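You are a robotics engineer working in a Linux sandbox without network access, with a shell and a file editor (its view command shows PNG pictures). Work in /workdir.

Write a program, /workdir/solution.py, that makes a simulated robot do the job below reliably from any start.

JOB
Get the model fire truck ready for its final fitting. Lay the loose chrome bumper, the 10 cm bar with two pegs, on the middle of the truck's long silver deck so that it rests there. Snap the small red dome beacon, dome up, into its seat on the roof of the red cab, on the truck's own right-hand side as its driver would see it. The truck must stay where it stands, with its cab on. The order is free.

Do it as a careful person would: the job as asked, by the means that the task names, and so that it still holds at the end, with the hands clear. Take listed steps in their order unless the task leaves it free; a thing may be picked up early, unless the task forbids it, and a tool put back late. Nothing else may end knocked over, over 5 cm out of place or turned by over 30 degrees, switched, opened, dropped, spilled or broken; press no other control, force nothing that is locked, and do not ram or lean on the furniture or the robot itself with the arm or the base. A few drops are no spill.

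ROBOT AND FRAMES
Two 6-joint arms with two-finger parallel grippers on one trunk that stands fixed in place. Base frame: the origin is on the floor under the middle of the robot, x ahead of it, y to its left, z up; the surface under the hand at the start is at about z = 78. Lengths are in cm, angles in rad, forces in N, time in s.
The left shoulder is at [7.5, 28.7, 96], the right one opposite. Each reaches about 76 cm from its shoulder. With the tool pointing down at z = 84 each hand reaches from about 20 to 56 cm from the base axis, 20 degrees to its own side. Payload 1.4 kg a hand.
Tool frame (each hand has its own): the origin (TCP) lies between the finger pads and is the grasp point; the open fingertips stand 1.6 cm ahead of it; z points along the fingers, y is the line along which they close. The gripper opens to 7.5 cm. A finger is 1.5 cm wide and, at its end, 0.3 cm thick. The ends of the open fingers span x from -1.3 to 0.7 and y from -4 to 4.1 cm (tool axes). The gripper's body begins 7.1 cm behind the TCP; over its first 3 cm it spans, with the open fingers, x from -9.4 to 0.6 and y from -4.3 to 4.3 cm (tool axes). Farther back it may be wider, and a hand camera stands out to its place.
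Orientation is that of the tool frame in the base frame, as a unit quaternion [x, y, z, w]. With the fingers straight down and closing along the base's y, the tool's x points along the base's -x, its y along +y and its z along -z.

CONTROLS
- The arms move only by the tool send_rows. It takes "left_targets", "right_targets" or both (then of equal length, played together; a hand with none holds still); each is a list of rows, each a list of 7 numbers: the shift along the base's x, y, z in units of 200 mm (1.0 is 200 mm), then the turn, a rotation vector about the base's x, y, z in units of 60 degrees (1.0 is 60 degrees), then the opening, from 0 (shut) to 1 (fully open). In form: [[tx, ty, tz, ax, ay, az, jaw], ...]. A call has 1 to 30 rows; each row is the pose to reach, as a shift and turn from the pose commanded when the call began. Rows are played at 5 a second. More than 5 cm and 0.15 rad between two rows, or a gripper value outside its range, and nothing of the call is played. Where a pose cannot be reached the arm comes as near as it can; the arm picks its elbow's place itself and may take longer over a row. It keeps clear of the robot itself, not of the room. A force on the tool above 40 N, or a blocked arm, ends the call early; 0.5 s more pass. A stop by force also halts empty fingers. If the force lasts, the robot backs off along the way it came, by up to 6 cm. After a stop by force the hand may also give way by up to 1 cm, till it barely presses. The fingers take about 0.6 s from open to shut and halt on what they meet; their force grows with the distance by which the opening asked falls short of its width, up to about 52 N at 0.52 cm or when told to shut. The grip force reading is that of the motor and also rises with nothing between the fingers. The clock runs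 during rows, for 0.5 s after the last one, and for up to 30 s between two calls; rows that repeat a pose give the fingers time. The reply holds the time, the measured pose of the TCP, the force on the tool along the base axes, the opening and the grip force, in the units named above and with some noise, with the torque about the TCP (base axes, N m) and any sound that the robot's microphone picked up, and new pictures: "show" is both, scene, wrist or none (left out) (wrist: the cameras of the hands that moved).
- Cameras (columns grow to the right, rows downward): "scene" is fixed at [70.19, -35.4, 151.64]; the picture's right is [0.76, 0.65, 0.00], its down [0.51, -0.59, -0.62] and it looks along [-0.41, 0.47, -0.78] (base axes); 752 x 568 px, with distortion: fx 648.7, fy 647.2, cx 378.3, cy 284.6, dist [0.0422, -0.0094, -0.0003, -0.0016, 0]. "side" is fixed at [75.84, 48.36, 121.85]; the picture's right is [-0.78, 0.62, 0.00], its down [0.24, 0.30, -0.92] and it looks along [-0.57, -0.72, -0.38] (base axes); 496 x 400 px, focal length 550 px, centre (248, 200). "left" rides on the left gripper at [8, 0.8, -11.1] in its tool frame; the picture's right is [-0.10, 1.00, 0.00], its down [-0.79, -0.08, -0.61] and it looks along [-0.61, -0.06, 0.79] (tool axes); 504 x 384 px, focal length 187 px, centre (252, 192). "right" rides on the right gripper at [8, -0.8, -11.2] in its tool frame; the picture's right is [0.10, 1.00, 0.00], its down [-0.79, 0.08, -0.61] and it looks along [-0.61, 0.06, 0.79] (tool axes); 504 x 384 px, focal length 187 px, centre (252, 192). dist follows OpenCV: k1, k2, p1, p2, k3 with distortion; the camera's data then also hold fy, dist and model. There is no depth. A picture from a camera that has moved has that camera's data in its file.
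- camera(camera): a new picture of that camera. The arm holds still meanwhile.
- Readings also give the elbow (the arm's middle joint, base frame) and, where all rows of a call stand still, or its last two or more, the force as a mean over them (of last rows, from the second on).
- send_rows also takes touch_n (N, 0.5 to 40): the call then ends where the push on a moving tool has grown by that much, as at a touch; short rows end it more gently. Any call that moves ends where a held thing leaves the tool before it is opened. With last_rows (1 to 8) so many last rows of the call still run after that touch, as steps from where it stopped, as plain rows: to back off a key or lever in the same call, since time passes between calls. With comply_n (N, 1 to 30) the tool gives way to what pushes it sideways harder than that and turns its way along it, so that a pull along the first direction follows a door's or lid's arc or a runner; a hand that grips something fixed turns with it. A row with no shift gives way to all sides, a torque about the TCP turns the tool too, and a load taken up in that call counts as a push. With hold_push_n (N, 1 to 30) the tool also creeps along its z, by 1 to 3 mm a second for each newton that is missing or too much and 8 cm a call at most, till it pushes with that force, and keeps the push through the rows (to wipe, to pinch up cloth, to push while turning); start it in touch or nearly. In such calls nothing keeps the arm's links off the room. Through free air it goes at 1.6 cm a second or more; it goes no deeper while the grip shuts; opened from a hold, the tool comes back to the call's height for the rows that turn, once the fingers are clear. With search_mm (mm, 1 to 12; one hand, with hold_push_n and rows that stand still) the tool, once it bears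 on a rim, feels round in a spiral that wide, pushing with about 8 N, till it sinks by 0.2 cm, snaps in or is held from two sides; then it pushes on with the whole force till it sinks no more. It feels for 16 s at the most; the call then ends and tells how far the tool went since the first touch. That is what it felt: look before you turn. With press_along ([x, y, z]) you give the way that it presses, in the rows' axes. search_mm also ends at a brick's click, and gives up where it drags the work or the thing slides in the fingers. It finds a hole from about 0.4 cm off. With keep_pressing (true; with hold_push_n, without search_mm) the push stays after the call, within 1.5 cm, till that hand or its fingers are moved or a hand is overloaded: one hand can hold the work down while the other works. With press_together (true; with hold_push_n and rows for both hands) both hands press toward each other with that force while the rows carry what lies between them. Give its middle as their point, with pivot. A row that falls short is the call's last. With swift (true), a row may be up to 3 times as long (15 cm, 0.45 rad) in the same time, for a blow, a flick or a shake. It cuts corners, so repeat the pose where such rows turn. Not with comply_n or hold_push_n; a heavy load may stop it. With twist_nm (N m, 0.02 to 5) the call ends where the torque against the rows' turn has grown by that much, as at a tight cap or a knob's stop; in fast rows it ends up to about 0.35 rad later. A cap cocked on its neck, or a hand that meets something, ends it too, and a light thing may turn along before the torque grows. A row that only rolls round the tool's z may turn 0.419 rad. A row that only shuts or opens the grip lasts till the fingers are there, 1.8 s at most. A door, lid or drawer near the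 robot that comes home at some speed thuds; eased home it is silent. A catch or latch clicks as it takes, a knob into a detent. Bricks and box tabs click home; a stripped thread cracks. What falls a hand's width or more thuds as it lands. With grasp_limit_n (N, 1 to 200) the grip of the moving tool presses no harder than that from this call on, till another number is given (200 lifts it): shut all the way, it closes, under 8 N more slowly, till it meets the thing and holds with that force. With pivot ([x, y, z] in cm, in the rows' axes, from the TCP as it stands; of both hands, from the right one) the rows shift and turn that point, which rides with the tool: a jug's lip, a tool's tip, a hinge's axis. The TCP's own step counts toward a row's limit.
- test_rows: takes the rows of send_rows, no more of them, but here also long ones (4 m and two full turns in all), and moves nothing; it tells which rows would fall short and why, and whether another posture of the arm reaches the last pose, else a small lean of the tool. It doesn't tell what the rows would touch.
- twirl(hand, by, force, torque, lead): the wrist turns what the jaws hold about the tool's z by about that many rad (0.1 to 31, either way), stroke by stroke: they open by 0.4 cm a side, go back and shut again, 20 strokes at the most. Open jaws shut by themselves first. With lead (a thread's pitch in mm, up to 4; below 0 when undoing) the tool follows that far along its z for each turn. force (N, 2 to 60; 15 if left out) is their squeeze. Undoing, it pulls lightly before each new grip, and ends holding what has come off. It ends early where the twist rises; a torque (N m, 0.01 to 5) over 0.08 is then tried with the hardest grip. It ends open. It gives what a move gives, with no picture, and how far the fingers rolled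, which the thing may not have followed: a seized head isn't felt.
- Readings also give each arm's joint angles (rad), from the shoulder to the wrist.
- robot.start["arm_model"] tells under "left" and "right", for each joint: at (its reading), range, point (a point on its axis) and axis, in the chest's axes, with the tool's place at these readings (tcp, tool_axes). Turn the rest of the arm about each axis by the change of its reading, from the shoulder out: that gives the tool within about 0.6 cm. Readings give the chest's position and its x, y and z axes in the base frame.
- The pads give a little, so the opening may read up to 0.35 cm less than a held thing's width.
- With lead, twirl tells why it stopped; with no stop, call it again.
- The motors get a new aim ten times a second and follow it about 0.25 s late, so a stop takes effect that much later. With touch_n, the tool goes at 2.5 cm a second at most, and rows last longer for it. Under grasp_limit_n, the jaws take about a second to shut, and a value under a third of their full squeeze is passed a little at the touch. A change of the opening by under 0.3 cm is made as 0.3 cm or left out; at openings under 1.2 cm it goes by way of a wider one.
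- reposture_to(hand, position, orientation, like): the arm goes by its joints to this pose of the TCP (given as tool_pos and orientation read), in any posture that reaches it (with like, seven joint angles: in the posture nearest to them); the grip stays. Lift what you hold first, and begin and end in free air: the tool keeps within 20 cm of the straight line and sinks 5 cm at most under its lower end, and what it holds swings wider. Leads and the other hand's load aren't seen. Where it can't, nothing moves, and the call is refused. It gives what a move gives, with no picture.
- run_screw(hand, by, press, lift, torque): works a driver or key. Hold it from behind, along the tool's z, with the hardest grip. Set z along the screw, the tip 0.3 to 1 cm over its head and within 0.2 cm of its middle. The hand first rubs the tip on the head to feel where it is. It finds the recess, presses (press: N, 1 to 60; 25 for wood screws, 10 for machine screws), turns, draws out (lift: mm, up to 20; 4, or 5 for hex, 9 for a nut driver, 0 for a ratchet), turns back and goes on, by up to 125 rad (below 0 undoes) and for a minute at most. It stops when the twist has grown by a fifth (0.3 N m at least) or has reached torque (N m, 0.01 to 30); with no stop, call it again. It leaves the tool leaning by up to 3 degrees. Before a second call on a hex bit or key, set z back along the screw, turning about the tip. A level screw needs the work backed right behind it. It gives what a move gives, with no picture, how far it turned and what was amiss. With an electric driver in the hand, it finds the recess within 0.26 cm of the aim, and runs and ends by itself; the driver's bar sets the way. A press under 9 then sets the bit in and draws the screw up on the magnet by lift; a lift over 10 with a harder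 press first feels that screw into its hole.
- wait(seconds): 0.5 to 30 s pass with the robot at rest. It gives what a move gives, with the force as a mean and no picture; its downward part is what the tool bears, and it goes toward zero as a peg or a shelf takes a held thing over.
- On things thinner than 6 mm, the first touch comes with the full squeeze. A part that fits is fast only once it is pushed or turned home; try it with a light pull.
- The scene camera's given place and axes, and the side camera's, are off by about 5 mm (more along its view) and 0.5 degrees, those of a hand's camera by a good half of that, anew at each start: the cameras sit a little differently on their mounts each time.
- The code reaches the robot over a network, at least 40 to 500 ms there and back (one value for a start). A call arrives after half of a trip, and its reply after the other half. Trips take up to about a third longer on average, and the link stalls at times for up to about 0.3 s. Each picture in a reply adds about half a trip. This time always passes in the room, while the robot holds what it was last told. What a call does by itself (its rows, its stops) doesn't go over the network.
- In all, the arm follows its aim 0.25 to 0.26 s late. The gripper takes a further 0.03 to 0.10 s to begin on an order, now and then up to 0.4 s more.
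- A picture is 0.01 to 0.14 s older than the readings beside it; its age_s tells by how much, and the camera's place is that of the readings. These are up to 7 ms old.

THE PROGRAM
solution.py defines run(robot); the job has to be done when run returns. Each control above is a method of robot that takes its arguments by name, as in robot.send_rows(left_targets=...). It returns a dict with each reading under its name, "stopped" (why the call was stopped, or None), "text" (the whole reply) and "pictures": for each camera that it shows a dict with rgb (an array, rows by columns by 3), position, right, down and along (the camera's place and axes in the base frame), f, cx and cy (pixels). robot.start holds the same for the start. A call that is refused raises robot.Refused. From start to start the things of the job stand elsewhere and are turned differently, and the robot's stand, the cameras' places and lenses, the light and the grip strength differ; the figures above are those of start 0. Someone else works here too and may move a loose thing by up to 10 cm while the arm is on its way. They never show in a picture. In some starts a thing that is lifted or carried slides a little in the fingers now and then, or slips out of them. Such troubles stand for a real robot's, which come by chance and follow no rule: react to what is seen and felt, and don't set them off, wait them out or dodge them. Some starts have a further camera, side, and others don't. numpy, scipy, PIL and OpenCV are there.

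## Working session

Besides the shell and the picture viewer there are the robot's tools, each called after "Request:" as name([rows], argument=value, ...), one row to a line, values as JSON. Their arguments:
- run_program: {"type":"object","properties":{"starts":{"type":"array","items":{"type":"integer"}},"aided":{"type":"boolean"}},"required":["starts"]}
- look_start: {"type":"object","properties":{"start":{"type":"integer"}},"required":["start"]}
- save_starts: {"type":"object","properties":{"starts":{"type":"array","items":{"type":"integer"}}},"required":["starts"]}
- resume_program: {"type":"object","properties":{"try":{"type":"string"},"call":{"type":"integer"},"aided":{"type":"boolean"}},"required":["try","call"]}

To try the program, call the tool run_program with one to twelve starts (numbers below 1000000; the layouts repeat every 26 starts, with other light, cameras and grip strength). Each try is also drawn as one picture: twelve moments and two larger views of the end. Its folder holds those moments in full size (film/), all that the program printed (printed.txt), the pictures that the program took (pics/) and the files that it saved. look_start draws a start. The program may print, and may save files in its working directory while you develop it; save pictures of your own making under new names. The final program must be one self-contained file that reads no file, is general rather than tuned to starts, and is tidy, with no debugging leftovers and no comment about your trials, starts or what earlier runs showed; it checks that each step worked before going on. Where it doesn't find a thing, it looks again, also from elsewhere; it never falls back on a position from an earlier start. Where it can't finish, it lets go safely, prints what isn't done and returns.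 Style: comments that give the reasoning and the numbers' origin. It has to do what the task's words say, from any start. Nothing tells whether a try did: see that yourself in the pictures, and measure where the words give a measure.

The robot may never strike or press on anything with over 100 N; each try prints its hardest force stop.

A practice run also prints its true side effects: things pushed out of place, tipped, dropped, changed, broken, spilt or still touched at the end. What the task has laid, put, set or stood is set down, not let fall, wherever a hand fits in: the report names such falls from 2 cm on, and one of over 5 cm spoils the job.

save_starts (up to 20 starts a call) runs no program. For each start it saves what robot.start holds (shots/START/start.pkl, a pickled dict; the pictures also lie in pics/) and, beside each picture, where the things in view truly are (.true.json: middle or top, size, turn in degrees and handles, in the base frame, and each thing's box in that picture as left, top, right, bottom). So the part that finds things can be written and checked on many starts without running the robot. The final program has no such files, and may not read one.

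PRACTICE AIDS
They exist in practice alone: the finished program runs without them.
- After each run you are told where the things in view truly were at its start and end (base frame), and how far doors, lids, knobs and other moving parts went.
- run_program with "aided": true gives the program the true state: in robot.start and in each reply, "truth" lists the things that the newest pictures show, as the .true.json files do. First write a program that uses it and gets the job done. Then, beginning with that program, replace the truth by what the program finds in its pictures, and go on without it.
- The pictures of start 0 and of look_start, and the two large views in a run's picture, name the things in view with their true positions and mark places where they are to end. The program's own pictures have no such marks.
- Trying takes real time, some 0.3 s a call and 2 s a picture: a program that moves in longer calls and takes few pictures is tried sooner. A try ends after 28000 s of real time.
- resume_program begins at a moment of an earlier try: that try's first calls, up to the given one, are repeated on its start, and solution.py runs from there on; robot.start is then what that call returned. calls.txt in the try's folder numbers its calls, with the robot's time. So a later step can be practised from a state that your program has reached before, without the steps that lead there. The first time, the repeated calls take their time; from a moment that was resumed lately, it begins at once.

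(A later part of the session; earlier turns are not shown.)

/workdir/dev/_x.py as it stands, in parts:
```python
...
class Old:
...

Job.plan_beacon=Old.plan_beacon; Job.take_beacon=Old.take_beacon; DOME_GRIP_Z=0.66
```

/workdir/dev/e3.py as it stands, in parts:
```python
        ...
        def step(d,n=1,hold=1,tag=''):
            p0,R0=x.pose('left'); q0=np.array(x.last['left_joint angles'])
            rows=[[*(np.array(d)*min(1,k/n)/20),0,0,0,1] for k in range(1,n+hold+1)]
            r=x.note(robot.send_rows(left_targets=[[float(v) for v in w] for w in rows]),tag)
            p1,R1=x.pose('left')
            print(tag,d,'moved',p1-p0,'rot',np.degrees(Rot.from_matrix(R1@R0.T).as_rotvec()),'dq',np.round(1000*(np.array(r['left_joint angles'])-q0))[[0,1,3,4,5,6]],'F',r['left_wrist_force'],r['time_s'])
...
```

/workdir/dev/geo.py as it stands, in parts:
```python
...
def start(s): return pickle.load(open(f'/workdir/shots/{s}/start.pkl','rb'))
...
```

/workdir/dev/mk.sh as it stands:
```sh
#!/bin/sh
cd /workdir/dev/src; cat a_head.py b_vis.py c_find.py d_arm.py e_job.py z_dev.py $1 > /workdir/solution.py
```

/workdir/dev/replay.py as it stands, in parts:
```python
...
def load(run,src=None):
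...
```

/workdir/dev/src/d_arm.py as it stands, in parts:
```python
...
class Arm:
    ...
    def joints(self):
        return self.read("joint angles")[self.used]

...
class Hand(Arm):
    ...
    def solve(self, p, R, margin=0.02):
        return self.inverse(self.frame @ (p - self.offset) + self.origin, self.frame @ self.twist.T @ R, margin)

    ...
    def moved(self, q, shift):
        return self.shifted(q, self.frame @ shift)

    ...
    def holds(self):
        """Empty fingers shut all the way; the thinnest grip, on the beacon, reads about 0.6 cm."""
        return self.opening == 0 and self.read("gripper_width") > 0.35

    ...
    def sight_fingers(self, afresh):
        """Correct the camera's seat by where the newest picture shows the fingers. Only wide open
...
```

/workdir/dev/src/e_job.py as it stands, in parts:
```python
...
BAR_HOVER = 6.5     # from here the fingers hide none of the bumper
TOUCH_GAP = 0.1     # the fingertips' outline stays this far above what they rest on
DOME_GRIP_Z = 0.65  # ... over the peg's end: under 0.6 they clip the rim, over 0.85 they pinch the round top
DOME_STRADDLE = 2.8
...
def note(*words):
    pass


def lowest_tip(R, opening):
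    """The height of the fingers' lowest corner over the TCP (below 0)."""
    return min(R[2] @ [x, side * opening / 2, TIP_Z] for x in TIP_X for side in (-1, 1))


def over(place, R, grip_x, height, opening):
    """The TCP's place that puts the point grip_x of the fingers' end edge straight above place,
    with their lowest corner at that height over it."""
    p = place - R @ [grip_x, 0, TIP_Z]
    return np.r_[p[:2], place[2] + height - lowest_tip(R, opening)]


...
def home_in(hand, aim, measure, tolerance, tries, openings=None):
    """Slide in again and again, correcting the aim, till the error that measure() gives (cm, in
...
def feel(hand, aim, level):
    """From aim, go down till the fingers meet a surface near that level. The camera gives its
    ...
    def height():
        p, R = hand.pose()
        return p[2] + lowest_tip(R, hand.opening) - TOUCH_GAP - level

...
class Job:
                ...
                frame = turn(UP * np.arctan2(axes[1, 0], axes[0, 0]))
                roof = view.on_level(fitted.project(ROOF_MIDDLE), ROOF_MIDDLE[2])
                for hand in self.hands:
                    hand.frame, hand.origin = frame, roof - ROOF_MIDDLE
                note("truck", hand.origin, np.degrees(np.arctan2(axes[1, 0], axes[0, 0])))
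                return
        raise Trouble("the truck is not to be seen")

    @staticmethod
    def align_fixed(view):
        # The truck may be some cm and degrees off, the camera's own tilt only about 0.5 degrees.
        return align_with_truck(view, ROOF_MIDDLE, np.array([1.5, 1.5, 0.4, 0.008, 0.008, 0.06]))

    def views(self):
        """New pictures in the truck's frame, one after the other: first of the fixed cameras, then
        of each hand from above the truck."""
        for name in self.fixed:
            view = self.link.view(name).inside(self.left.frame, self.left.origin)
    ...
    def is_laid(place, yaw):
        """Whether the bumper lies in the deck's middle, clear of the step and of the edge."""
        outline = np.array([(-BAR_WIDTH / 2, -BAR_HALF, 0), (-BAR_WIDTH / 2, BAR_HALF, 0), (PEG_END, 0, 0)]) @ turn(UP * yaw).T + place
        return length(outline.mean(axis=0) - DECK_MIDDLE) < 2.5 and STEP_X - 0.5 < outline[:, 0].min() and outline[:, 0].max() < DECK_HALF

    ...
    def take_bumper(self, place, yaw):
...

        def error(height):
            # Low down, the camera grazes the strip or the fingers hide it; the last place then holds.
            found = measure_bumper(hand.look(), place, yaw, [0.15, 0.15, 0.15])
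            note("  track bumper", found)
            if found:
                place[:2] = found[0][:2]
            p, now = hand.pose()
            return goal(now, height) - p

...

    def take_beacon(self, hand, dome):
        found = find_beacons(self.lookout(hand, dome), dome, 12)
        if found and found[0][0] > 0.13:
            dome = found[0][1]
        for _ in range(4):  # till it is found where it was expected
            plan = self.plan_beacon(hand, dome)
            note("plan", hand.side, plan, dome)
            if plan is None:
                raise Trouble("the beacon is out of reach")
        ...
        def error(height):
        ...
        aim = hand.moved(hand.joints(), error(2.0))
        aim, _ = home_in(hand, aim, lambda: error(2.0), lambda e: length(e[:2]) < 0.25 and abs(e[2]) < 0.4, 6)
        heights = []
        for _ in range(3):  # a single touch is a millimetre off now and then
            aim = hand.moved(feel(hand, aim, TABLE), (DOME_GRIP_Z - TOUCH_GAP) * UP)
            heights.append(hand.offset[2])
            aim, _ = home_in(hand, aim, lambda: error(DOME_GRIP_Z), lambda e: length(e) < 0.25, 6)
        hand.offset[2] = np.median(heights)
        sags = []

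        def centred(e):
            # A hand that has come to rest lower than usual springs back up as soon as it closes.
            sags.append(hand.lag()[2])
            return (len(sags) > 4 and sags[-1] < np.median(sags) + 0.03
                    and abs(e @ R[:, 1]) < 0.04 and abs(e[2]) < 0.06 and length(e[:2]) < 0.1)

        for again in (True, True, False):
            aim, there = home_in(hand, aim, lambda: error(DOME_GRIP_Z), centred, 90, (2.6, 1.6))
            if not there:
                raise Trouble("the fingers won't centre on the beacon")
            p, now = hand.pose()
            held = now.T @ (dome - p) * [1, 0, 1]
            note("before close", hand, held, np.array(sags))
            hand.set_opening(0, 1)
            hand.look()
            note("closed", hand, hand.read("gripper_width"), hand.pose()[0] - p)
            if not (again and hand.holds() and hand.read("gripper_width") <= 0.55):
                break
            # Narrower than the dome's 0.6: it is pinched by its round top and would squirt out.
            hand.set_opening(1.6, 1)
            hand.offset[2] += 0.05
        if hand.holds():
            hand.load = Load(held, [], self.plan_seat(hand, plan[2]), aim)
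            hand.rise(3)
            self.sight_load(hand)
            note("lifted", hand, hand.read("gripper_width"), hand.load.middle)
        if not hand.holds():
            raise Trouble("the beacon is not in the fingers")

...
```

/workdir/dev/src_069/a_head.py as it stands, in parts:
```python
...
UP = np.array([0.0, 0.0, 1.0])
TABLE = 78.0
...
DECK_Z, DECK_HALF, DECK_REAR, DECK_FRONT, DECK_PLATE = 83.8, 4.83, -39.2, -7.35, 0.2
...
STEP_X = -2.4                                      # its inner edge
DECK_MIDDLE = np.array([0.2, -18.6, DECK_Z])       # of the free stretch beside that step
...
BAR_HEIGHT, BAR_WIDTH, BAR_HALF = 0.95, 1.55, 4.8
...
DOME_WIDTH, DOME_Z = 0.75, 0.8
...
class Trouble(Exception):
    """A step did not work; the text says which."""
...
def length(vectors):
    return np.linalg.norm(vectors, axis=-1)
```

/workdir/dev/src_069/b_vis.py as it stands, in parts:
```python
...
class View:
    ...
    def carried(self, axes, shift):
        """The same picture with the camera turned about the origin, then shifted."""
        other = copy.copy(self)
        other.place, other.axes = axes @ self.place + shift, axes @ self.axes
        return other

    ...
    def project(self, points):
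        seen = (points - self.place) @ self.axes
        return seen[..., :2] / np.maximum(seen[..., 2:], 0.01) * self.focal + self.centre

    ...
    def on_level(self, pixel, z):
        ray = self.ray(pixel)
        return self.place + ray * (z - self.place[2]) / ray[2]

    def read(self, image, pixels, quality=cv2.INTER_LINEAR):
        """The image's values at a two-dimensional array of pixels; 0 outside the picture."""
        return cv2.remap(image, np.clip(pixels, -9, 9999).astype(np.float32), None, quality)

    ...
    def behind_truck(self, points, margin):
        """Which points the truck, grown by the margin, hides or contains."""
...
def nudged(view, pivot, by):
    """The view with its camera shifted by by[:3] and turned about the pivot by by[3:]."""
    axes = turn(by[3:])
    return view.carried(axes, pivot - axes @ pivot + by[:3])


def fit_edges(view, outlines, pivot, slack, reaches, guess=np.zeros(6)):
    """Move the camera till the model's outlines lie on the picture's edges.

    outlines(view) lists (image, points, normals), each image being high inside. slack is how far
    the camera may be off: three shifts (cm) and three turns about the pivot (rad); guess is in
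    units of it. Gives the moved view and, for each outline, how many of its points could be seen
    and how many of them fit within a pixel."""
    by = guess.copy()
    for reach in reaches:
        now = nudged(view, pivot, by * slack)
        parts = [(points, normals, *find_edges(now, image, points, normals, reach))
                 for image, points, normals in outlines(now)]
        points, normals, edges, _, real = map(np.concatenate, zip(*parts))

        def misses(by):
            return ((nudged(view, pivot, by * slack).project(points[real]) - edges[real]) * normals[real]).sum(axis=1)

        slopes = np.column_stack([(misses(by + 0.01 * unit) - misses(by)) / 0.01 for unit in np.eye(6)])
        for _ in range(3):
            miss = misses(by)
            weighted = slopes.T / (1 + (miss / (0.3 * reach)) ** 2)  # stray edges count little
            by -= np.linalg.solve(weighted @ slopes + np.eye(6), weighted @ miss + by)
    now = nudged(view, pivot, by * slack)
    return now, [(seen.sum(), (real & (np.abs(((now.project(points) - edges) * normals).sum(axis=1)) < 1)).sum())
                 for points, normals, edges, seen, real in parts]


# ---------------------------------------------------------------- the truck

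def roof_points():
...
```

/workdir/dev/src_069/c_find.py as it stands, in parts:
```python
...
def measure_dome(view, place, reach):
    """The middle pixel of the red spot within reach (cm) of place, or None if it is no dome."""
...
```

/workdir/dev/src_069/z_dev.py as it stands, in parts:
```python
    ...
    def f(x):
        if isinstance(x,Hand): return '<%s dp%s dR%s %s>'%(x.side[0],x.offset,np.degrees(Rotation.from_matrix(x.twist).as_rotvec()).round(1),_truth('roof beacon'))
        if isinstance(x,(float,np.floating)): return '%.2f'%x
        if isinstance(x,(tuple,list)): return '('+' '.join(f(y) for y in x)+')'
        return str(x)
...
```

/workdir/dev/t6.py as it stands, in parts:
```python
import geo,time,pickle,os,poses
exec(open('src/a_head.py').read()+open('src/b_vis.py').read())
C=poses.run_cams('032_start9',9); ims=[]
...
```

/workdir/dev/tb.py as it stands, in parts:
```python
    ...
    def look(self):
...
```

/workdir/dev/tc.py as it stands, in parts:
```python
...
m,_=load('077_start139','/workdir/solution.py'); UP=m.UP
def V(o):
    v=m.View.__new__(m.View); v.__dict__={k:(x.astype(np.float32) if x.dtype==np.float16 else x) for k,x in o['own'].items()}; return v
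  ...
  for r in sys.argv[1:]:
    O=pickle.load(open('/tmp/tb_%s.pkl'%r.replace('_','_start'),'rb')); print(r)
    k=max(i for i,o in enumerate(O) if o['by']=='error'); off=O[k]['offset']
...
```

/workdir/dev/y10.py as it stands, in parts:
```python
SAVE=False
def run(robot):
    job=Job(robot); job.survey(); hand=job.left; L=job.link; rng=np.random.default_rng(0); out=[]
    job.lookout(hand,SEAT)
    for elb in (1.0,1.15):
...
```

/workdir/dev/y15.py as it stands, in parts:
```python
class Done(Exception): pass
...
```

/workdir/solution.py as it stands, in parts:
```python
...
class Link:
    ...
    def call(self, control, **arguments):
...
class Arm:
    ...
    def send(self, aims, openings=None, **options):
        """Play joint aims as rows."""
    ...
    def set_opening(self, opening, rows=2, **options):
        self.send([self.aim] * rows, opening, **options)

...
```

```bash
cd /workdir/dev; python3 - <<'EOF'
p='src/b_vis.py'; s=open(p).read()
old=s[s.index("        slopes = np.column_stack([(misses(by + 0.01"):s.index("    now = nudged(view, pivot, by * slack)\n    return now,")]
s=s.replace(old,"        by = settle(misses, by, 0.3 * reach)\n")
s=s.replace('''def fit_edges(view,''','''def settle(misses, by, stray):
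    """Improve six numbers, each expected within about 1 of 0, so that misses(by) (px) get small.
    Misses beyond stray count little."""
    slopes = np.column_stack([(misses(by + 0.01 * unit) - misses(by)) / 0.01 for unit in np.eye(6)])
    for _ in range(3):
        miss = misses(by)
        weighted = slopes.T / (1 + (miss / stray) ** 2)
        by = by - np.linalg.solve(weighted @ slopes + np.eye(6), weighted @ miss + by)
    return by


def fit_edges(view,''')
s=s.replace("    by = guess.copy()\n","    by = guess\n")
s=s.replace('''# ---------------------------------------------------------------- the truck
''','''def align_with_table(view, before):
    """The view with its camera where the table's grain shows it to be, going by an earlier view
    from close by; or None. This is good to about 0.2 mm."""
    lights = [np.log(v.red + v.green + 20) for v in (before, view)]
    grains = [np.clip(128 + 600 * (light - cv2.GaussianBlur(light, (0, 0), 4)), 0, 255).astype(np.uint8) for light in lights]
    free = cv2.erode((before.clear * view.clear).astype(np.uint8), np.ones((21, 21)), borderValue=0)
    marks = cv2.goodFeaturesToTrack(grains[0], 0, 0.002, 8, mask=free, blockSize=9)[:, 0]  # the clearest first
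    points = np.array([before.on_level(mark, TABLE) for mark in marks])
    near = (length(points - before.place) < 22) & ((points - before.place) @ before.axes[:, 2] > 0)
    chosen = np.flatnonzero(near & ~before.behind_truck(points, 1.5))[:150]
    if len(chosen) < 30:
        return None
    points, slack = points[chosen], np.array([0.3, 0.3, 0.3, 0.02, 0.02, 0.02])
    found = cv2.calcOpticalFlowPyrLK(*grains, marks[chosen], view.project(points).astype(np.float32),
                                     winSize=(15, 15), maxLevel=1, flags=cv2.OPTFLOW_USE_INITIAL_FLOW)[0]

    def misses(by):
        return (nudged(view, view.place, by * slack).project(points) - found).ravel()

    by = np.zeros(6)
    for stray in (2, 0.7, 0.3, 0.2):
        by = settle(misses, by, stray)
    return nudged(view, view.place, by * slack) if (length(misses(by).reshape(-1, 2)) < 0.4).sum() >= 30 else None


# ---------------------------------------------------------------- the truck
''')
open(p,'w').write(s)

p='src/e_job.py'; s=open(p).read()
s=s.replace('''TOUCH_GAP = 0.1     # the fingertips' outline stays this far above what they rest on
DOME_GRIP_Z = 0.65''','''TOUCH_GAP = 0.16    # the fingertips' outline stays this far above what they rest on
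GIVE = 0.06         # pressed on it, they read about this much lower than they are
DOME_GRIP_Z = 0.72''')
s=s.replace("return p[2] + lowest_tip(R, hand.opening) - TOUCH_GAP - level","return p[2] + lowest_tip(R, hand.opening) + GIVE - TOUCH_GAP - level")
old=s[s.index("        def error(height):\n            nonlocal dome"):s.index("        sags = []")]
new='''        def error(height, touching=None):
            nonlocal dome
            view = hand.look()
            if touching and (fitted := align_with_table(view, touching)):
                heights.append(hand.offset[2] + fitted.place[2] - view.place[2])
                hand.offset[2] = np.median(heights)
            hand.sight_fingers(afresh=False)
            view = hand.placed()
            pixel = measure_dome(view, dome, 1.0)
            if pixel is None:
                raise Trouble("the beacon is not where it was")
            dome = view.on_level(pixel, TABLE + DOME_Z)
            p, now = hand.pose()
            return over(dome - DOME_Z * UP, now, grip_x, height, DOME_WIDTH) - p

        aim = hand.moved(hand.joints(), error(2.0))
        aim, _ = home_in(hand, aim, lambda: error(2.0), lambda e: length(e[:2]) < 0.25 and abs(e[2]) < 0.4, 6)
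        # The give varies by a millimetre, so the height is counted from a picture taken at the touch.
        aim = hand.moved(feel(hand, aim, TABLE), (DOME_GRIP_Z - TOUCH_GAP) * UP)
        touching, heights = hand.look().carried(np.eye(3), GIVE * UP), [hand.offset[2]]
'''
s=s.replace(old,new)
s=s.replace("home_in(hand, aim, lambda: error(DOME_GRIP_Z), centred, 90, (2.6, 1.6))","home_in(hand, aim, lambda: error(grip_z, touching), centred, 90, (2.6, 1.6))")
s=s.replace("for again in (True, True, False):","for grip_z in DOME_GRIP_Z - np.array([0, 0.05, 0.1]):")
s=s.replace('''            if not (again and hand.holds() and hand.read("gripper_width") <= 0.55):''','''            if not hand.holds() or hand.read("gripper_width") > 0.55 or grip_z < DOME_GRIP_Z - 0.07:''')
s=s.replace("            hand.offset[2] += 0.05\n","")
s=s.replace('note("before close", hand, held, np.array(sags))','note("before close", hand, held, len(sags), len(heights) - 1, np.percentile(heights[1:] or [9], [10, 50, 90]) - heights[0])')
old=s[s.index("        outline = np.array([(-BAR_WIDTH / 2, -BAR_HALF"):s.index("    @staticmethod\n    def plan_deck")]
new='''        reach = BAR_HALF * abs(np.sin(yaw)) + BAR_WIDTH / 2
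        return length(place - DECK_MIDDLE) < 2.8 and STEP_X - 0.3 < place[0] - reach and place[0] + reach < DECK_HALF

'''
s=s.replace(old,new)
open(p,'w').write(s)
EOF
./mk.sh; cat > te.py <<'EOF'
from tc import *
import time
for r in sys.argv[1:]:
    O=pickle.load(open('/tmp/tb_%s.pkl'%r.replace('_','_start'),'rb'))
    k=max(i for i,o in enumerate(O) if o['by']=='error'); off=O[k]['offset']
    pose=lambda o:(o['pose'][0]-o['offset']+off,o['pose'][1])
    placed=lambda o:V(o).carried(*pose(o)[::-1])
    for t in O:
        if t['by']!='feel': continue
        ref=placed(t); out=[]; t0=time.time()
        for o in [o for o in O if o['by']=='error' and o['n']>t['n']][:12]:
            v=placed(o); f=m.align_with_table(v,ref)
            if f is None: out.append((np.nan,np.nan)); continue
            tip=np.array([.59,0,1.6]); own=V(o); R=f.axes@own.axes.T; p=f.place-R@own.place; pr,Rr=pose(o)
            out.append((f.place[2]-v.place[2],(p+R@tip-pr-Rr@tip)[2]))
        out=np.array(out); print(r,t['n'],'cam',np.nanmedian(out[:,0]).round(2),np.nanstd(out[:,0]).round(3),'tip',np.nanmedian(out[:,1]).round(2),np.nanstd(out[:,1]).round(3),np.isnan(out[:,0]).sum(),len(out),'%.2fs'%((time.time()-t0)/len(out)))
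EOF
python3 te.py 078_139 078_120 078_110 078_106 078_121
```

```text
078_139 20 cam -0.08 0.021 tip -0.1 0.02 0 12 0.02s
078_139 30 cam -0.06 0.024 tip -0.07 0.026 0 10 0.02s
078_139 34 cam -0.07 0.022 tip -0.07 0.023 0 9 0.02s
078_120 19 cam 0.01 0.022 tip 0.02 0.019 0 12 0.02s
078_120 25 cam -0.04 0.019 tip -0.04 0.017 0 12 0.02s
078_120 29 cam -0.02 0.025 tip -0.02 0.023 0 11 0.02s
078_110 22 cam -0.12 0.0 tip -0.12 0.0 11 12 0.02s
078_110 36 cam -0.08 0.016 tip -0.07 0.017 0 12 0.02s
078_110 40 cam -0.05 0.018 tip -0.06 0.018 0 12 0.02s
078_106 20 cam -0.03 0.012 tip -0.02 0.014 0 12 0.02s
078_106 26 cam -0.0 0.014 tip -0.0 0.016 0 10 0.02s
078_106 30 cam -0.06 0.014 tip -0.08 0.014 0 9 0.02s
078_121 20 cam -0.1 0.017 tip -0.11 0.016 1 12 0.02s
078_121 30 cam -0.05 0.026 tip -0.06 0.025 0 12 0.02s
078_121 34 cam -0.06 0.031 tip -0.07 0.029 0 12 0.02s
```

```bash
cd /workdir/dev; python3 - <<'EOF'
s=open('src/e_job.py').read()
b=s[s.index("    def take_beacon"):s.index("        sags = []")]
b+='''        order=[0.72,0.62,0.57,0.82,0.52,0.87,0.47,0.92,0.42,0.97] if int(self.link.robot.start['left_tool_pos'][0]*100)%2 else [0.72,0.82,0.87,0.62,0.92,0.57,0.97,0.52,1.02,0.47]
        last=DOME_GRIP_Z
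        for z in order:
            aim=hand.moved(aim,(z-last)*UP); last=z
            aim,there=home_in(hand,aim,lambda:error(z,touching),lambda e:abs(e@R[:,1])<0.04 and abs(e[2])<0.08 and length(e[:2])<0.12,60,(2.6,1.6))
            p,now=hand.pose(); h=p[2]+lowest_tip(now,DOME_WIDTH)-TABLE; own=h+heights[-1]-hand.offset[2]; held=now.T@(dome-p)
            hand.set_opening(0,1); hand.look(); b=_S['roof beacon']; w=hand.read('gripper_width'); j=hand.pose()[0]-p
            hand.send([hand.aim]*4,[0.9,1.2,1.6,1.6]); hand.link.call('wait',seconds=1); hand.look(); b2=_S['roof beacon']
            note('SER p%d h %.2f own %.2f x %.2f | w %.2f t%d z%.1f jump %s | open t%d'%(plan[2],h,own,held[0],w,b['tilt'],b['centre'][2],j,b2['tilt']),len(heights))
            if b2['tilt']>3: break
        raise Done
'''
open('y16.py','w').write("SAVE=False\nclass Done(Exception): pass\nclass Old:\n"+b+'''Job.take_beacon=Old.take_beacon
Job.persist=lambda self,step,n: step()
Job.hold_truck=lambda self,hand: None
_run3=run
def run(robot):
    try: _run3(robot)
    except (Done,Trouble) as t: print('end',t)
''')
EOF
./mk.sh ../y16.py; python3 -c "import ast;ast.parse(open('/workdir/solution.py').read())"; python3 sh.py 078_start110 22 24 36
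```

```text
(no output)
```

Request:
run_program(starts=[139,120,110,106,141,137], aided=true)

```text
start 139: the program ran to its end; ended at 95 s after 67 calls; force stops 0; side effects: none; picture: runs/079_start139/film.png
truly, at the start (base frame, cm): chrome bumper middle [52.1, -12.0, 79.4], turned 139.0 degrees; truck deck top [40.2, -3.8, 83.8], turned -90.0 degrees; truck cab middle [40.0, 14.8, 83.8], turned -90.0 degrees; boom rest middle [40.0, 7.3, 85.1], turned -90.0 degrees; front left wheel middle [35.8, 12.5, 80.1], turned to -0.0 degrees (shut 0.0, open 360.0); front right wheel middle [44.2, 12.5, 80.1], turned to -0.0 degrees (shut 0.0, open 360.0); model fire truck middle [39.9, -2.9, 82.1], turned -90.0 degrees; roof beacon middle [52.0, 12.0, 78.6], turned -90.0 degrees; rear left wheel middle [36.5, -15.4, 80.1], turned to -0.0 degrees (shut 0.0, open 360.0); rear right wheel middle [43.4, -15.4, 80.1], turned to -0.0 degrees (shut 0.0, open 360.0); wax tin middle [60.5, -43.0, 78.7], turned -90.0 degrees; dusting brush middle [55.7, -63.4, 78.5], turned -89.0 degrees; cement brush middle [59.5, -61.1, 78.3], turned -92.0 degrees; wide paint brush middle [63.0, -61.2, 78.4], turned -86.0 degrees
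truly, at the end (base frame, cm): chrome bumper middle [52.1, -12.0, 79.4], turned 139.0 degrees; truck deck top [40.2, -3.8, 83.8], turned -90.0 degrees; truck cab middle [40.0, 14.8, 83.8], turned -90.0 degrees; roof beacon middle [49.9, 11.8, 78.5], turned 160.0 degrees; front right wheel middle [44.2, 12.5, 80.1], turned to -0.0 degrees (shut 0.0, open 360.0); boom rest middle [40.0, 7.3, 85.1], turned -90.0 degrees; model fire truck middle [39.9, -2.9, 82.1], turned -90.0 degrees; mirror stay middle [78.7, 20.0, 78.4], turned -90.0 degrees; rear right wheel middle [43.4, -15.4, 80.1], turned to -0.0 degrees (shut 0.0, open 360.0); mirror head middle [80.2, 18.0, 78.5], turned -90.0 degrees; ladder bracket middle [81.0, 7.6, 78.5], turned 129.0 degrees; mirror stay middle [81.7, 16.6, 78.5], turned -90.0 degrees; ladder bracket middle [81.3, 3.9, 78.5], turned -98.0 degrees; mirror stay middle [82.0, 19.6, 78.5], turned -90.0 degrees; ladder bracket middle [81.4, 1.6, 78.5], turned 63.0 degrees; rear left wheel middle [36.5, -15.4, 80.1], turned to -0.0 degrees (shut 0.0, open 360.0)
truly, parts that move: front left wheel turns from 0 (shut) to 360 (open) degrees: -0 at the start, -0 to -0 on the way, -0 at the end; front right wheel turns from 0 (shut) to 360 (open) degrees: -0 at the start, -0 to -0 on the way, -0 at the end; rear left wheel turns from 0 (shut) to 360 (open) degrees: -0 at the start, -0 to -0 on the way, -0 at the end; rear right wheel turns from 0 (shut) to 360 (open) degrees: -0 at the start, -0 to -0 on the way, -0 at the end
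end

start 120: the program ran to its end; ended at 53 s after 36 calls; force stops 0; side effects: none; picture: runs/079_start120/film.png
truly, at the start (base frame, cm): chrome bumper middle [57.0, -20.8, 79.4], turned -149.0 degrees; truck deck top [45.2, -8.8, 83.8], turned -90.0 degrees; truck cab middle [45.0, 9.8, 83.8], turned -90.0 degrees; front left wheel middle [40.8, 7.5, 80.1], turned to -0.0 degrees (shut 0.0, open 360.0); boom rest middle [45.0, 2.3, 85.1], turned -90.0 degrees; front right wheel middle [49.2, 7.5, 80.1], turned to -0.0 degrees (shut 0.0, open 360.0); model fire truck middle [44.9, -7.9, 82.1], turned -90.0 degrees; roof beacon middle [57.0, 7.0, 78.6], turned -90.0 degrees; rear left wheel middle [41.5, -20.4, 80.1], turned to -0.0 degrees (shut 0.0, open 360.0); rear right wheel middle [48.4, -20.4, 80.1], turned to -0.0 degrees (shut 0.0, open 360.0); wax tin middle [65.5, -48.0, 78.7], turned -90.0 degrees
truly, at the end (base frame, cm): chrome bumper middle [57.0, -20.8, 79.4], turned -149.0 degrees; truck deck top [45.2, -8.8, 83.8], turned -90.0 degrees; truck cab middle [45.0, 9.8, 83.8], turned -90.0 degrees; roof beacon middle [58.5, 5.0, 78.5], turned -176.0 degrees; front right wheel middle [49.2, 7.5, 80.1], turned to -0.0 degrees (shut 0.0, open 360.0); boom rest middle [45.0, 2.3, 85.1], turned -90.0 degrees; model fire truck middle [44.9, -7.9, 82.1], turned -90.0 degrees; mirror stay middle [83.7, 15.0, 78.4], turned -90.0 degrees; rear right wheel middle [48.4, -20.4, 80.1], turned to -0.0 degrees (shut 0.0, open 360.0); mirror head middle [85.2, 13.0, 78.5], turned -90.0 degrees; ladder bracket middle [86.0, 2.6, 78.5], turned 129.0 degrees; mirror stay middle [86.7, 11.6, 78.5], turned -90.0 degrees; mirror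 stay middle [87.0, 14.6, 78.5], turned -90.0 degrees; rear left wheel middle [41.5, -20.4, 80.1], turned to -0.0 degrees (shut 0.0, open 360.0); paper towel middle [93.3, 4.6, 78.3], its own corners [[82.6, 17.6, 78.3], [83.6, -9.1, 78.7], [104.0, -9.0, 78.3], [103.1, 18.5, 78.3]], 100% lying open; tub lid middle [89.8, 25.5, 78.6], turned -90.0 degrees
truly, parts that move: front left wheel turns from 0 (shut) to 360 (open) degrees: -0 at the start, -0 to -0 on the way, -0 at the end; front right wheel turns from 0 (shut) to 360 (open) degrees: -0 at the start, -0 to -0 on the way, -0 at the end; rear left wheel turns from 0 (shut) to 360 (open) degrees: -0 at the start, -0 to -0 on the way, -0 at the end; rear right wheel turns from 0 (shut) to 360 (open) degrees: -0 at the start, -0 to -0 on the way, -0 at the end; magnifier head turns from -15 (shut) to 60 (open) degrees: -0 at the start, -0 to -0 on the way, -0 at the end
end

start 110: the program ran to its end; ended at 147 s after 92 calls; force stops 0; side effects: none; picture: runs/079_start110/film.png
truly, at the start (base frame, cm): chrome bumper middle [58.6, -26.6, 79.3], turned -3.0 degrees; truck deck top [45.2, -8.8, 83.8], turned -90.0 degrees; truck cab middle [45.0, 9.8, 83.8], turned -90.0 degrees; front left wheel middle [40.8, 7.5, 80.1], turned to -0.0 degrees (shut 0.0, open 360.0); boom rest middle [45.0, 2.3, 85.1], turned -90.0 degrees; model fire truck middle [44.9, -7.9, 82.1], turned -90.0 degrees; front right wheel middle [49.2, 7.5, 80.1], turned to -0.0 degrees (shut 0.0, open 360.0); rear left wheel middle [41.5, -20.4, 80.1], turned to -0.0 degrees (shut 0.0, open 360.0); roof beacon middle [57.0, 7.0, 78.6], turned -90.0 degrees; rear right wheel middle [48.4, -20.4, 80.1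], turned to -0.0 degrees (shut 0.0, open 360.0)
truly, at the end (base frame, cm): chrome bumper middle [58.6, -26.6, 79.3], turned -3.0 degrees; truck deck top [45.2, -8.8, 83.8], turned -90.0 degrees; truck cab middle [45.0, 9.8, 83.8], turned -90.0 degrees; front right wheel middle [49.2, 7.5, 80.1], turned to -0.0 degrees (shut 0.0, open 360.0); boom rest middle [45.0, 2.3, 85.1], turned -90.0 degrees; model fire truck middle [44.9, -7.9, 82.1], turned -90.0 degrees; mirror stay middle [83.7, 15.0, 78.4], turned -90.0 degrees; mirror head middle [85.2, 13.0, 78.5], turned -90.0 degrees; rear right wheel middle [48.4, -20.4, 80.1], turned to -0.0 degrees (shut 0.0, open 360.0); ladder bracket middle [86.0, 2.6, 78.5], turned 129.0 degrees; mirror stay middle [86.7, 11.6, 78.5], turned -90.0 degrees; ladder bracket middle [86.3, -1.1, 78.5], turned -98.0 degrees; mirror stay middle [87.0, 14.6, 78.5], turned -90.0 degrees; ladder bracket middle [86.4, -3.4, 78.5], turned 63.0 degrees; rear left wheel middle [41.5, -20.4, 80.1], turned to -0.0 degrees (shut 0.0, open 360.0); paper towel middle [93.3, 4.6, 78.3], its own corners [[82.6, 17.6, 78.3], [83.6, -9.1, 78.7], [104.0, -9.0, 78.3], [103.1, 18.5, 78.3]], 100% lying open
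truly, parts that move: front left wheel turns from 0 (shut) to 360 (open) degrees: -0 at the start, -0 to -0 on the way, -0 at the end; front right wheel turns from 0 (shut) to 360 (open) degrees: -0 at the start, -0 to -0 on the way, -0 at the end; rear left wheel turns from 0 (shut) to 360 (open) degrees: -0 at the start, -0 to -0 on the way, -0 at the end; rear right wheel turns from 0 (shut) to 360 (open) degrees: -0 at the start, -0 to -0 on the way, -0 at the end; magnifier head turns from -15 (shut) to 60 (open) degrees: -0 at the start, -0 to -0 on the way, -0 at the end
end

start 106: the program ran to its end; ended at 105 s after 63 calls; force stops 0; side effects: none; picture: runs/079_start106/film.png
truly, at the start (base frame, cm): chrome bumper middle [52.1, -7.6, 79.4], turned 147.0 degrees; truck deck top [40.2, -8.8, 83.8], turned -90.0 degrees; truck cab middle [40.0, 9.8, 83.8], turned -90.0 degrees; boom rest middle [40.0, 2.3, 85.1], turned -90.0 degrees; front left wheel middle [35.8, 7.5, 80.1], turned to -0.0 degrees (shut 0.0, open 360.0); model fire truck middle [39.9, -7.9, 82.1], turned -90.0 degrees; front right wheel middle [44.2, 7.5, 80.1], turned to -0.0 degrees (shut 0.0, open 360.0); rear left wheel middle [36.5, -20.4, 80.1], turned to -0.0 degrees (shut 0.0, open 360.0); roof beacon middle [52.0, 7.0, 78.6], turned -90.0 degrees; rear right wheel middle [43.4, -20.4, 80.1], turned to -0.0 degrees (shut 0.0, open 360.0); wax tin middle [60.5, -48.0, 78.7], turned -90.0 degrees; dusting brush middle [55.7, -68.4, 78.5], turned -89.0 degrees; cement brush middle [59.5, -66.1, 78.3], turned -92.0 degrees
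truly, at the end (base frame, cm): chrome bumper middle [52.1, -7.6, 79.4], turned 147.0 degrees; truck deck top [40.2, -8.8, 83.8], turned -90.0 degrees; truck cab middle [40.0, 9.8, 83.8], turned -90.0 degrees; roof beacon middle [52.2, 6.7, 78.5], turned -97.0 degrees; front right wheel middle [44.2, 7.5, 80.1], turned to -0.0 degrees (shut 0.0, open 360.0); boom rest middle [40.0, 2.3, 85.1], turned -90.0 degrees; model fire truck middle [39.9, -7.9, 82.1], turned -90.0 degrees; mirror stay middle [78.7, 15.0, 78.4], turned -90.0 degrees; rear right wheel middle [43.4, -20.4, 80.1], turned to -0.0 degrees (shut 0.0, open 360.0); mirror head middle [80.2, 13.0, 78.5], turned -90.0 degrees; ladder bracket middle [81.0, 2.6, 78.5], turned 129.0 degrees; mirror stay middle [81.7, 11.6, 78.5], turned -90.0 degrees; ladder bracket middle [81.3, -1.1, 78.5], turned -98.0 degrees; mirror stay middle [82.0, 14.6, 78.5], turned -90.0 degrees; rear left wheel middle [36.5, -20.4, 80.1], turned to -0.0 degrees (shut 0.0, open 360.0); mirror stay middle [83.9, 10.9, 78.5], turned -90.0 degrees
truly, parts that move: front left wheel turns from 0 (shut) to 360 (open) degrees: -0 at the start, -0 to -0 on the way, -0 at the end; front right wheel turns from 0 (shut) to 360 (open) degrees: -0 at the start, -0 to -0 on the way, -0 at the end; rear left wheel turns from 0 (shut) to 360 (open) degrees: -0 at the start, -0 to -0 on the way, -0 at the end; rear right wheel turns from 0 (shut) to 360 (open) degrees: -0 at the start, -0 to -0 on the way, -0 at the end; clothes peg leg turns from 0 (shut) to 14 (open) degrees: -0 at the start, -0 to -0 on the way, -0 at the end
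end

start 141: the program ran to its end; ended at 38 s after 21 calls; force stops 0; side effects: none; picture: runs/079_start141/film.png
truly, at the start (base frame, cm): chrome bumper middle [51.5, -19.3, 79.2], turned -30.0 degrees; truck deck top [40.2, -3.8, 83.8], turned -90.0 degrees; truck cab middle [40.0, 14.8, 83.8], turned -90.0 degrees; boom rest middle [40.0, 7.3, 85.1], turned -90.0 degrees; front left wheel middle [35.8, 12.5, 80.1], turned to -0.0 degrees (shut 0.0, open 360.0); front right wheel middle [44.2, 12.5, 80.1], turned to -0.0 degrees (shut 0.0, open 360.0); model fire truck middle [39.9, -2.9, 82.1], turned -90.0 degrees; roof beacon middle [52.0, 12.0, 78.6], turned -90.0 degrees; rear left wheel middle [36.5, -15.4, 80.1], turned to -0.0 degrees (shut 0.0, open 360.0); rear right wheel middle [43.4, -15.4, 80.1], turned to -0.0 degrees (shut 0.0, open 360.0); wax tin middle [60.5, -43.0, 78.7], turned -90.0 degrees; dusting brush middle [55.7, -63.4, 78.5], turned -89.0 degrees; cement brush middle [59.5, -61.1, 78.3], turned -92.0 degrees; wide paint brush middle [63.0, -61.2, 78.4], turned -86.0 degrees
truly, at the end (base frame, cm): chrome bumper middle [51.5, -19.3, 79.2], turned -30.0 degrees; truck deck top [40.2, -3.8, 83.8], turned -90.0 degrees; truck cab middle [40.0, 14.8, 83.8], turned -90.0 degrees; roof beacon middle [51.9, 12.0, 78.5], turned -95.0 degrees; front right wheel middle [44.2, 12.5, 80.1], turned to -0.0 degrees (shut 0.0, open 360.0); boom rest middle [40.0, 7.3, 85.1], turned -90.0 degrees; model fire truck middle [39.9, -2.9, 82.1], turned -90.0 degrees; rear right wheel middle [43.4, -15.4, 80.1], turned to -0.0 degrees (shut 0.0, open 360.0); mirror head middle [80.2, 18.0, 78.5], turned -90.0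 degrees; ladder bracket middle [81.0, 7.6, 78.5], turned 129.0 degrees; mirror stay middle [81.7, 16.6, 78.5], turned -90.0 degrees; ladder bracket middle [81.3, 3.9, 78.5], turned -98.0 degrees; ladder bracket middle [81.4, 1.6, 78.5], turned 63.0 degrees; rear left wheel middle [36.5, -15.4, 80.1], turned to -0.0 degrees (shut 0.0, open 360.0); mirror stay middle [83.9, 15.9, 78.5], turned -90.0 degrees; paper towel middle [88.3, 9.6, 78.3], its own corners [[77.6, 22.6, 78.3], [78.6, -4.1, 78.7], [99.0, -4.0, 78.3], [98.1, 23.5, 78.3]], 100% lying open
truly, parts that move: front left wheel turns from 0 (shut) to 360 (open) degrees: -0 at the start, -0 to -0 on the way, -0 at the end; front right wheel turns from 0 (shut) to 360 (open) degrees: -0 at the start, -0 to -0 on the way, -0 at the end; rear left wheel turns from 0 (shut) to 360 (open) degrees: -0 at the start, -0 to -0 on the way, -0 at the end; rear right wheel turns from 0 (shut) to 360 (open) degrees: -0 at the start, -0 to -0 on the way, -0 at the end
end

start 137: the program ran to its end; ended at 96 s after 72 calls; force stops 0; side effects: none; picture: runs/079_start137/film.png
truly, at the start (base frame, cm): chrome bumper middle [56.9, 0.3, 79.4], turned -93.0 degrees; truck deck top [45.2, -3.8, 83.8], turned -90.0 degrees; truck cab middle [45.0, 14.8, 83.8], turned -90.0 degrees; front left wheel middle [40.8, 12.5, 80.1], turned to -0.0 degrees (shut 0.0, open 360.0); boom rest middle [45.0, 7.4, 85.1], turned -90.0 degrees; front right wheel middle [49.2, 12.5, 80.1], turned to -0.0 degrees (shut 0.0, open 360.0); model fire truck middle [44.9, -2.9, 82.1], turned -90.0 degrees; roof beacon middle [57.0, 12.0, 78.6], turned -90.0 degrees; rear left wheel middle [41.5, -15.4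, 80.1], turned to -0.0 degrees (shut 0.0, open 360.0); rear right wheel middle [48.4, -15.4, 80.1], turned to -0.0 degrees (shut 0.0, open 360.0); wax tin middle [65.5, -43.0, 78.7], turned -90.0 degrees; dusting brush middle [60.7, -63.4, 78.5], turned -89.0 degrees
truly, at the end (base frame, cm): chrome bumper middle [56.9, 0.3, 79.4], turned -93.0 degrees; truck deck top [45.2, -3.8, 83.8], turned -90.0 degrees; truck cab middle [45.0, 14.8, 83.8], turned -90.0 degrees; roof beacon middle [56.9, 7.9, 78.5], turned 161.0 degrees; front right wheel middle [49.2, 12.5, 80.1], turned to -0.0 degrees (shut 0.0, open 360.0); boom rest middle [45.0, 7.4, 85.1], turned -90.0 degrees; front left wheel middle [40.8, 12.5, 80.1], turned to -0.0 degrees (shut 0.0, open 360.0); model fire truck middle [44.9, -2.9, 82.1], turned -90.0 degrees; mirror stay middle [83.7, 20.0, 78.4], turned -90.0 degrees; mirror head middle [85.2, 18.0, 78.5], turned -90.0 degrees; rear right wheel middle [48.4, -15.4, 80.1], turned to -0.0 degrees (shut 0.0, open 360.0); ladder bracket middle [86.0, 7.6, 78.5], turned 129.0 degrees; mirror stay middle [86.7, 16.6, 78.5], turned -90.0 degrees; ladder bracket middle [86.3, 3.9, 78.5], turned -98.0 degrees; mirror stay middle [87.0, 19.6, 78.5], turned -90.0 degrees; ladder bracket middle [86.4, 1.6, 78.5], turned 63.0 degrees
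truly, parts that move: front left wheel turns from 0 (shut) to 360 (open) degrees: -0 at the start, -0 to -0 on the way, -0 at the end; front right wheel turns from 0 (shut) to 360 (open) degrees: -0 at the start, -0 to -0 on the way, -0 at the end; rear left wheel turns from 0 (shut) to 360 (open) degrees: -0 at the start, -0 to -0 on the way, -0 at the end; rear right wheel turns from 0 (shut) to 360 (open) degrees: -0 at the start, -0 to -0 on the way, -0 at the end
end
```

```bash
cd /workdir/dev; ./mk.sh; grep SER /workdir/runs/079_*/notes.txt | sed 's/.*start//; s/.notes.txt//' | cut -c1-130
```

```text
106:#28 SER p21 h 0.72 own 0.72 x 0.37 | w 0.59 t2 z78.6 jump [ 0.11  0.   -0.03] | open t0 6 
106:#37 SER p21 h 0.63 own 0.62 x 0.46 | w 0.59 t2 z78.6 jump [-0.03 -0.01  0.03] | open t0 8 
106:#46 SER p21 h 0.65 own 0.64 x 0.41 | w 0.59 t3 z78.6 jump [0. 0. 0.] | open t0 10 
106:#63 SER p21 h 0.76 own 0.75 x 0.40 | w 0.59 t4 z78.6 jump [-0.    0.01  0.  ] | open t36 16 
110:#60 SER p30 h 0.79 own 0.79 x 0.56 | w 0.58 t1 z78.6 jump [ 0.01 -0.    0.01] | open t0 1 
110:#71 SER p30 h 0.85 own 0.85 x 0.57 | w 0.58 t3 z78.6 jump [0.   0.   0.01] | open t0 1 
110:#92 SER p30 h 0.79 own 0.79 x 0.43 | w 0.00 t127 z78.5 jump [-0.01 -0.02  0.  ] | open t104 1 
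120:#29 SER p30 h 0.74 own 0.74 x 0.41 | w 0.58 t1 z78.6 jump [-0.04 -0.12  0.07] | open t0 6 
120:#36 SER p30 h 0.88 own 0.87 x 0.50 | w 0.00 t101 z78.5 jump [ 0.02 -0.08  0.06] | open t103 7 
137:#54 SER p27 h 0.72 own 0.73 x 0.51 | w 0.58 t2 z78.6 jump [0.01 0.01 0.  ] | open t0 17 
137:#65 SER p27 h 0.86 own 0.86 x 0.58 | w 0.52 t0 z78.6 jump [0.   0.01 0.  ] | open t0 20 
137:#72 SER p27 h 0.94 own 0.95 x 0.59 | w 0.00 t102 z78.5 jump [ 0.21 -0.02  0.17] | open t104 21 
139:#44 SER p15 h 0.67 own 0.66 x 0.31 | w 0.60 t1 z78.6 jump [0.   0.   0.01] | open t0 13 
139:#67 SER p15 h 0.86 own 0.86 x 0.50 | w 0.60 t1 z78.6 jump [-0.03 -0.02 -0.09] | open t104 22 
141:#21 SER p12 h 0.67 own 0.67 x 0.35 | w 0.59 t2 z78.6 jump [ 0.01  0.01 -0.02] | open t36 2 
```

View /workdir/dev/m.png

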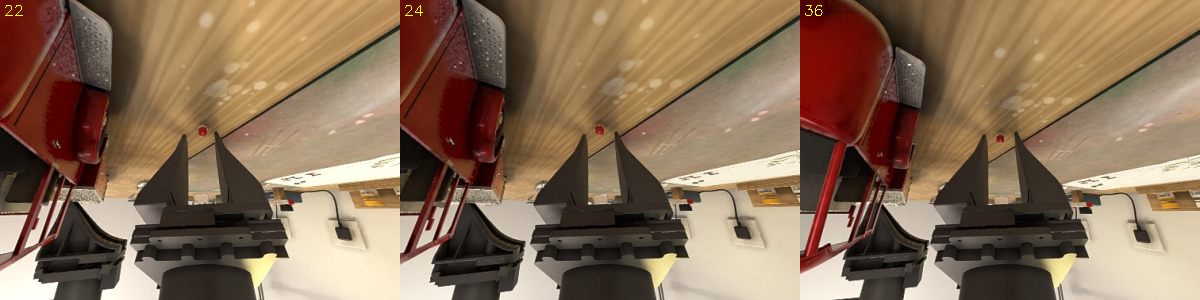

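```bash
cd /workdir/dev; sed -n '/hover/,/before close/p' /workdir/runs/078_start110/notes.txt | cut -c1-70 | head -16; python3 - <<'EOF'
import pickle,numpy as np
from scipy.spatial.transform import Rotation as Ro
L=pickle.load(open('/workdir/runs/078_start110/log.pkl','rb'))
for n in range(12,38):
    c,s=L[n-1]
    if c=='camera': continue
    R=Ro.from_quat(s['left_orientation']).as_matrix(); print(n,s['left_tool_pos'],'pitch %.1f'%np.degrees(np.arccos(-R[2,2])),s['left_joint angles'],s['left_wrist_force'])
EOF
cat > /workdir/solution.py <<'EOF'
import numpy as np
def run(robot):
    p0=np.array(robot.start['left_tool_pos'])
    def st(w,r):
        r=robot.camera(camera='left'); b=[t for t in r['truth'] if 'beacon' in t['name']][0]
        print(w,(r['left_tool_pos']-p0).round(2),r['left_gripper_width'],r['left_grasp_force'],b['centre'],b['tilt'])
    st('close',robot.send_rows(left_targets=[[0]*7]))
EOF
```

```text
#13 hover ((0.35 [12.5 -3.2 78.8])) <l dp[-0.39  1.54 -0.1 ] dR[3.1 2.
#16   home_in [-0.05 -0.17 -0.65] 
#18   home_in [ 0.2  -0.37  0.61] 
#20   home_in [-0.02  0.03 -0.16] 
#21 touch <l dp[-0.39  1.54 -0.1 ] dR[3.1 2.4 2.4] be[12.  -2.6 78.6] 
#24   home_in [-0.8   1.25  0.25] 
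#26   home_in [ 0.06  0.32 -0.02] 
#28   home_in [ 0.12  0.25 -0.11] 
#30   home_in [-0.17  0.07 -0.34] 
#32   home_in [-0.18  0.15 -0.3 ] 
#34   home_in [-0.02 -0.04  0.05] 
#35 touch <l dp[-0.39  1.54 -0.89] dR[3.1 2.4 2.4] be[12.  -2.6 78.6] 
#38   home_in [-0.1   0.02 -0.14] 
#39 touch <l dp[-0.39  1.54 -0.92] dR[3.1 2.4 2.4] be[12.  -2.6 78.6] 
#42   home_in [0.05 0.11 0.26] 
#44   home_in [ 0.   -0.04  0.07] 
12 [57.3, 6.47, 84.26] pitch 34.3 [0.374, 0.932, 0.0, 1.072, 0.627, 1.246, -0.539] [-5.5, 2.8, 0.5]
15 [57.62, 5.55, 82.43] pitch 34.7 [0.387, 0.976, 0.0, 1.066, 0.578, 1.25, -0.529] [-0.6, 0.8, 1.6]
17 [57.58, 5.66, 81.17] pitch 33.9 [0.387, 1.002, 0.0, 1.063, 0.569, 1.253, -0.527] [-5.8, 1.8, 0.4]
19 [57.63, 5.21, 81.93] pitch 34.5 [0.393, 0.993, 0.0, 1.052, 0.576, 1.253, -0.518] [-1.9, 0.8, -0.8]
21 [57.47, 4.98, 80.68] pitch 34.5 [0.394, 1.014, 0.0, 1.063, 0.552, 1.241, -0.518] [-6.3, 3.4, 5.9]
23 [57.7, 5.09, 80.98] pitch 34.2 [0.394, 1.016, 0.0, 1.047, 0.564, 1.255, -0.52] [-4.4, 1.8, -0.3]
25 [56.97, 6.24, 81.25] pitch 33.5 [0.38, 0.976, 0.0, 1.105, 0.567, 1.246, -0.539] [-0.1, 0.3, -1.6]
27 [56.9, 6.31, 81.34] pitch 33.3 [0.379, 0.976, 0.0, 1.101, 0.576, 1.243, -0.541] [-4.9, 1.0, -0.4]
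29 [57.13, 6.51, 81.57] pitch 33.4 [0.375, 0.97, 0.0, 1.101, 0.574, 1.246, -0.543] [-3.2, 0.8, 0.2]
31 [57.06, 6.38, 81.53] pitch 33.7 [0.375, 0.97, 0.0, 1.107, 0.571, 1.241, -0.546] [6.0, -1.9, -0.1]
33 [56.92, 6.51, 81.18] pitch 33.2 [0.375, 0.974, 0.0, 1.112, 0.569, 1.244, -0.543] [-4.7, 1.3, -0.7]
35 [56.97, 6.43, 80.71] pitch 33.6 [0.375, 0.981, 0.0, 1.117, 0.553, 1.239, -0.543] [-3.8, 1.6, 3.3]
37 [56.99, 6.56, 81.39] pitch 33.4 [0.375, 0.969, 0.0, 1.112, 0.569, 1.246, -0.541] [-6.1, 2.1, -0.6]
```

Request:
resume_program(try="077_start139", call=49, aided=true)

```text
start 139: the program crashed; ended at 83 s after 2 calls; force stops 0; side effects: truck is still touched; picture: runs/080_start139/film.png
truly, at the start (base frame, cm): chrome bumper middle [52.1, -12.0, 79.4], turned 139.0 degrees; truck deck top [40.2, -3.8, 83.8], turned -90.0 degrees; truck cab middle [40.0, 14.8, 83.8], turned -90.0 degrees; boom rest middle [40.0, 7.3, 85.1], turned -90.0 degrees; front left wheel middle [35.8, 12.5, 80.1], turned to -0.0 degrees (shut 0.0, open 360.0); front right wheel middle [44.2, 12.5, 80.1], turned to -0.0 degrees (shut 0.0, open 360.0); model fire truck middle [39.9, -2.9, 82.1], turned -90.0 degrees; roof beacon middle [52.0, 12.0, 78.6], turned -90.0 degrees; rear left wheel middle [36.5, -15.4, 80.1], turned to -0.0 degrees (shut 0.0, open 360.0); rear right wheel middle [43.4, -15.4, 80.1], turned to -0.0 degrees (shut 0.0, open 360.0); wax tin middle [60.5, -43.0, 78.7], turned -90.0 degrees; dusting brush middle [55.7, -63.4, 78.5], turned -89.0 degrees; cement brush middle [59.5, -61.1, 78.3], turned -92.0 degrees; wide paint brush middle [63.0, -61.2, 78.4], turned -86.0 degrees
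truly, at the end (base frame, cm): chrome bumper middle [52.1, -12.0, 79.4], turned 139.0 degrees; truck deck top [40.2, -4.0, 83.8], turned -90.0 degrees; truck cab middle [40.0, 14.6, 83.8], turned -90.0 degrees; roof beacon middle [52.5, 12.0, 78.5], turned -69.0 degrees; rear right wheel middle [43.4, -15.6, 80.1], turned to 5.6 degrees (shut 0.0, open 360.0); rear left wheel middle [36.5, -15.6, 80.1], turned to 5.6 degrees (shut 0.0, open 360.0); front right wheel middle [44.2, 12.3, 80.1], turned to 5.5 degrees (shut 0.0, open 360.0); model fire truck middle [39.9, -3.1, 82.1], turned -90.0 degrees; boom rest middle [40.0, 7.1, 85.1], turned -90.0 degrees; mirror stay middle [78.7, 20.0, 78.4], turned -90.0 degrees; mirror head middle [80.2, 18.0, 78.5], turned -90.0 degrees; ladder bracket middle [81.0, 7.6, 78.5], turned 129.0 degrees; mirror stay middle [81.7, 16.6, 78.5], turned -90.0 degrees; ladder bracket middle [81.3, 3.9, 78.5], turned -98.0 degrees; mirror stay middle [82.0, 19.6, 78.5], turned -90.0 degrees; ladder bracket middle [81.4, 1.6, 78.5], turned 63.0 degrees
truly, parts that move: front left wheel turns from 0 (shut) to 360 (open) degrees: -0 at the start, -0 to 5.6 on the way, 5.5 at the end; front right wheel turns from 0 (shut) to 360 (open) degrees: -0 at the start, -0 to 5.6 on the way, 5.5 at the end; rear left wheel turns from 0 (shut) to 360 (open) degrees: -0 at the start, -0 to 5.6 on the way, 5.6 at the end; rear right wheel turns from 0 (shut) to 360 (open) degrees: -0 at the start, -0 to 5.6 on the way, 5.6 at the end
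Traceback (most recent call last):
  File "solution.py", line 7, in run
    st('close',robot.send_rows(left_targets=[[0]*7]))
    ~~^^^^^^^^^^^^^^^^^^^^^^^^^^^^^^^^^^^^^^^^^^^^^^^
  File "solution.py", line 6, in st
    print(w,(r['left_tool_pos']-p0).round(2),r['left_gripper_width'],r['left_grasp_force'],b['centre'],b['tilt'])
             ~^^^^^^^^^^^^^^^^^
KeyError: 'left_tool_pos'
```

```bash
cat > /workdir/dev/z1.py <<'EOF'
import numpy as np
def run(robot):
    p0=np.array(robot.start['left_tool_pos'])
    def go(o,n=1,**k):
        r=robot.send_rows(left_targets=[[0]*6+[o/7.5]]*n,**k); c=robot.camera(camera='left'); b=[t for t in c['truth'] if 'beacon' in t['name']][0]
        print(o,k,(r['left_tool_pos']-p0).round(2),r['left_gripper_width'],r['left_grasp_force'],b['centre'],b['tilt'],r['time_s'])
    STEPS
EOF
cd /workdir/dev; sed 's/STEPS/go(1.25); go(0,grasp_limit_n=4); go(0,grasp_limit_n=200)/' z1.py > ../solution.py
```

```text
(no output)
```

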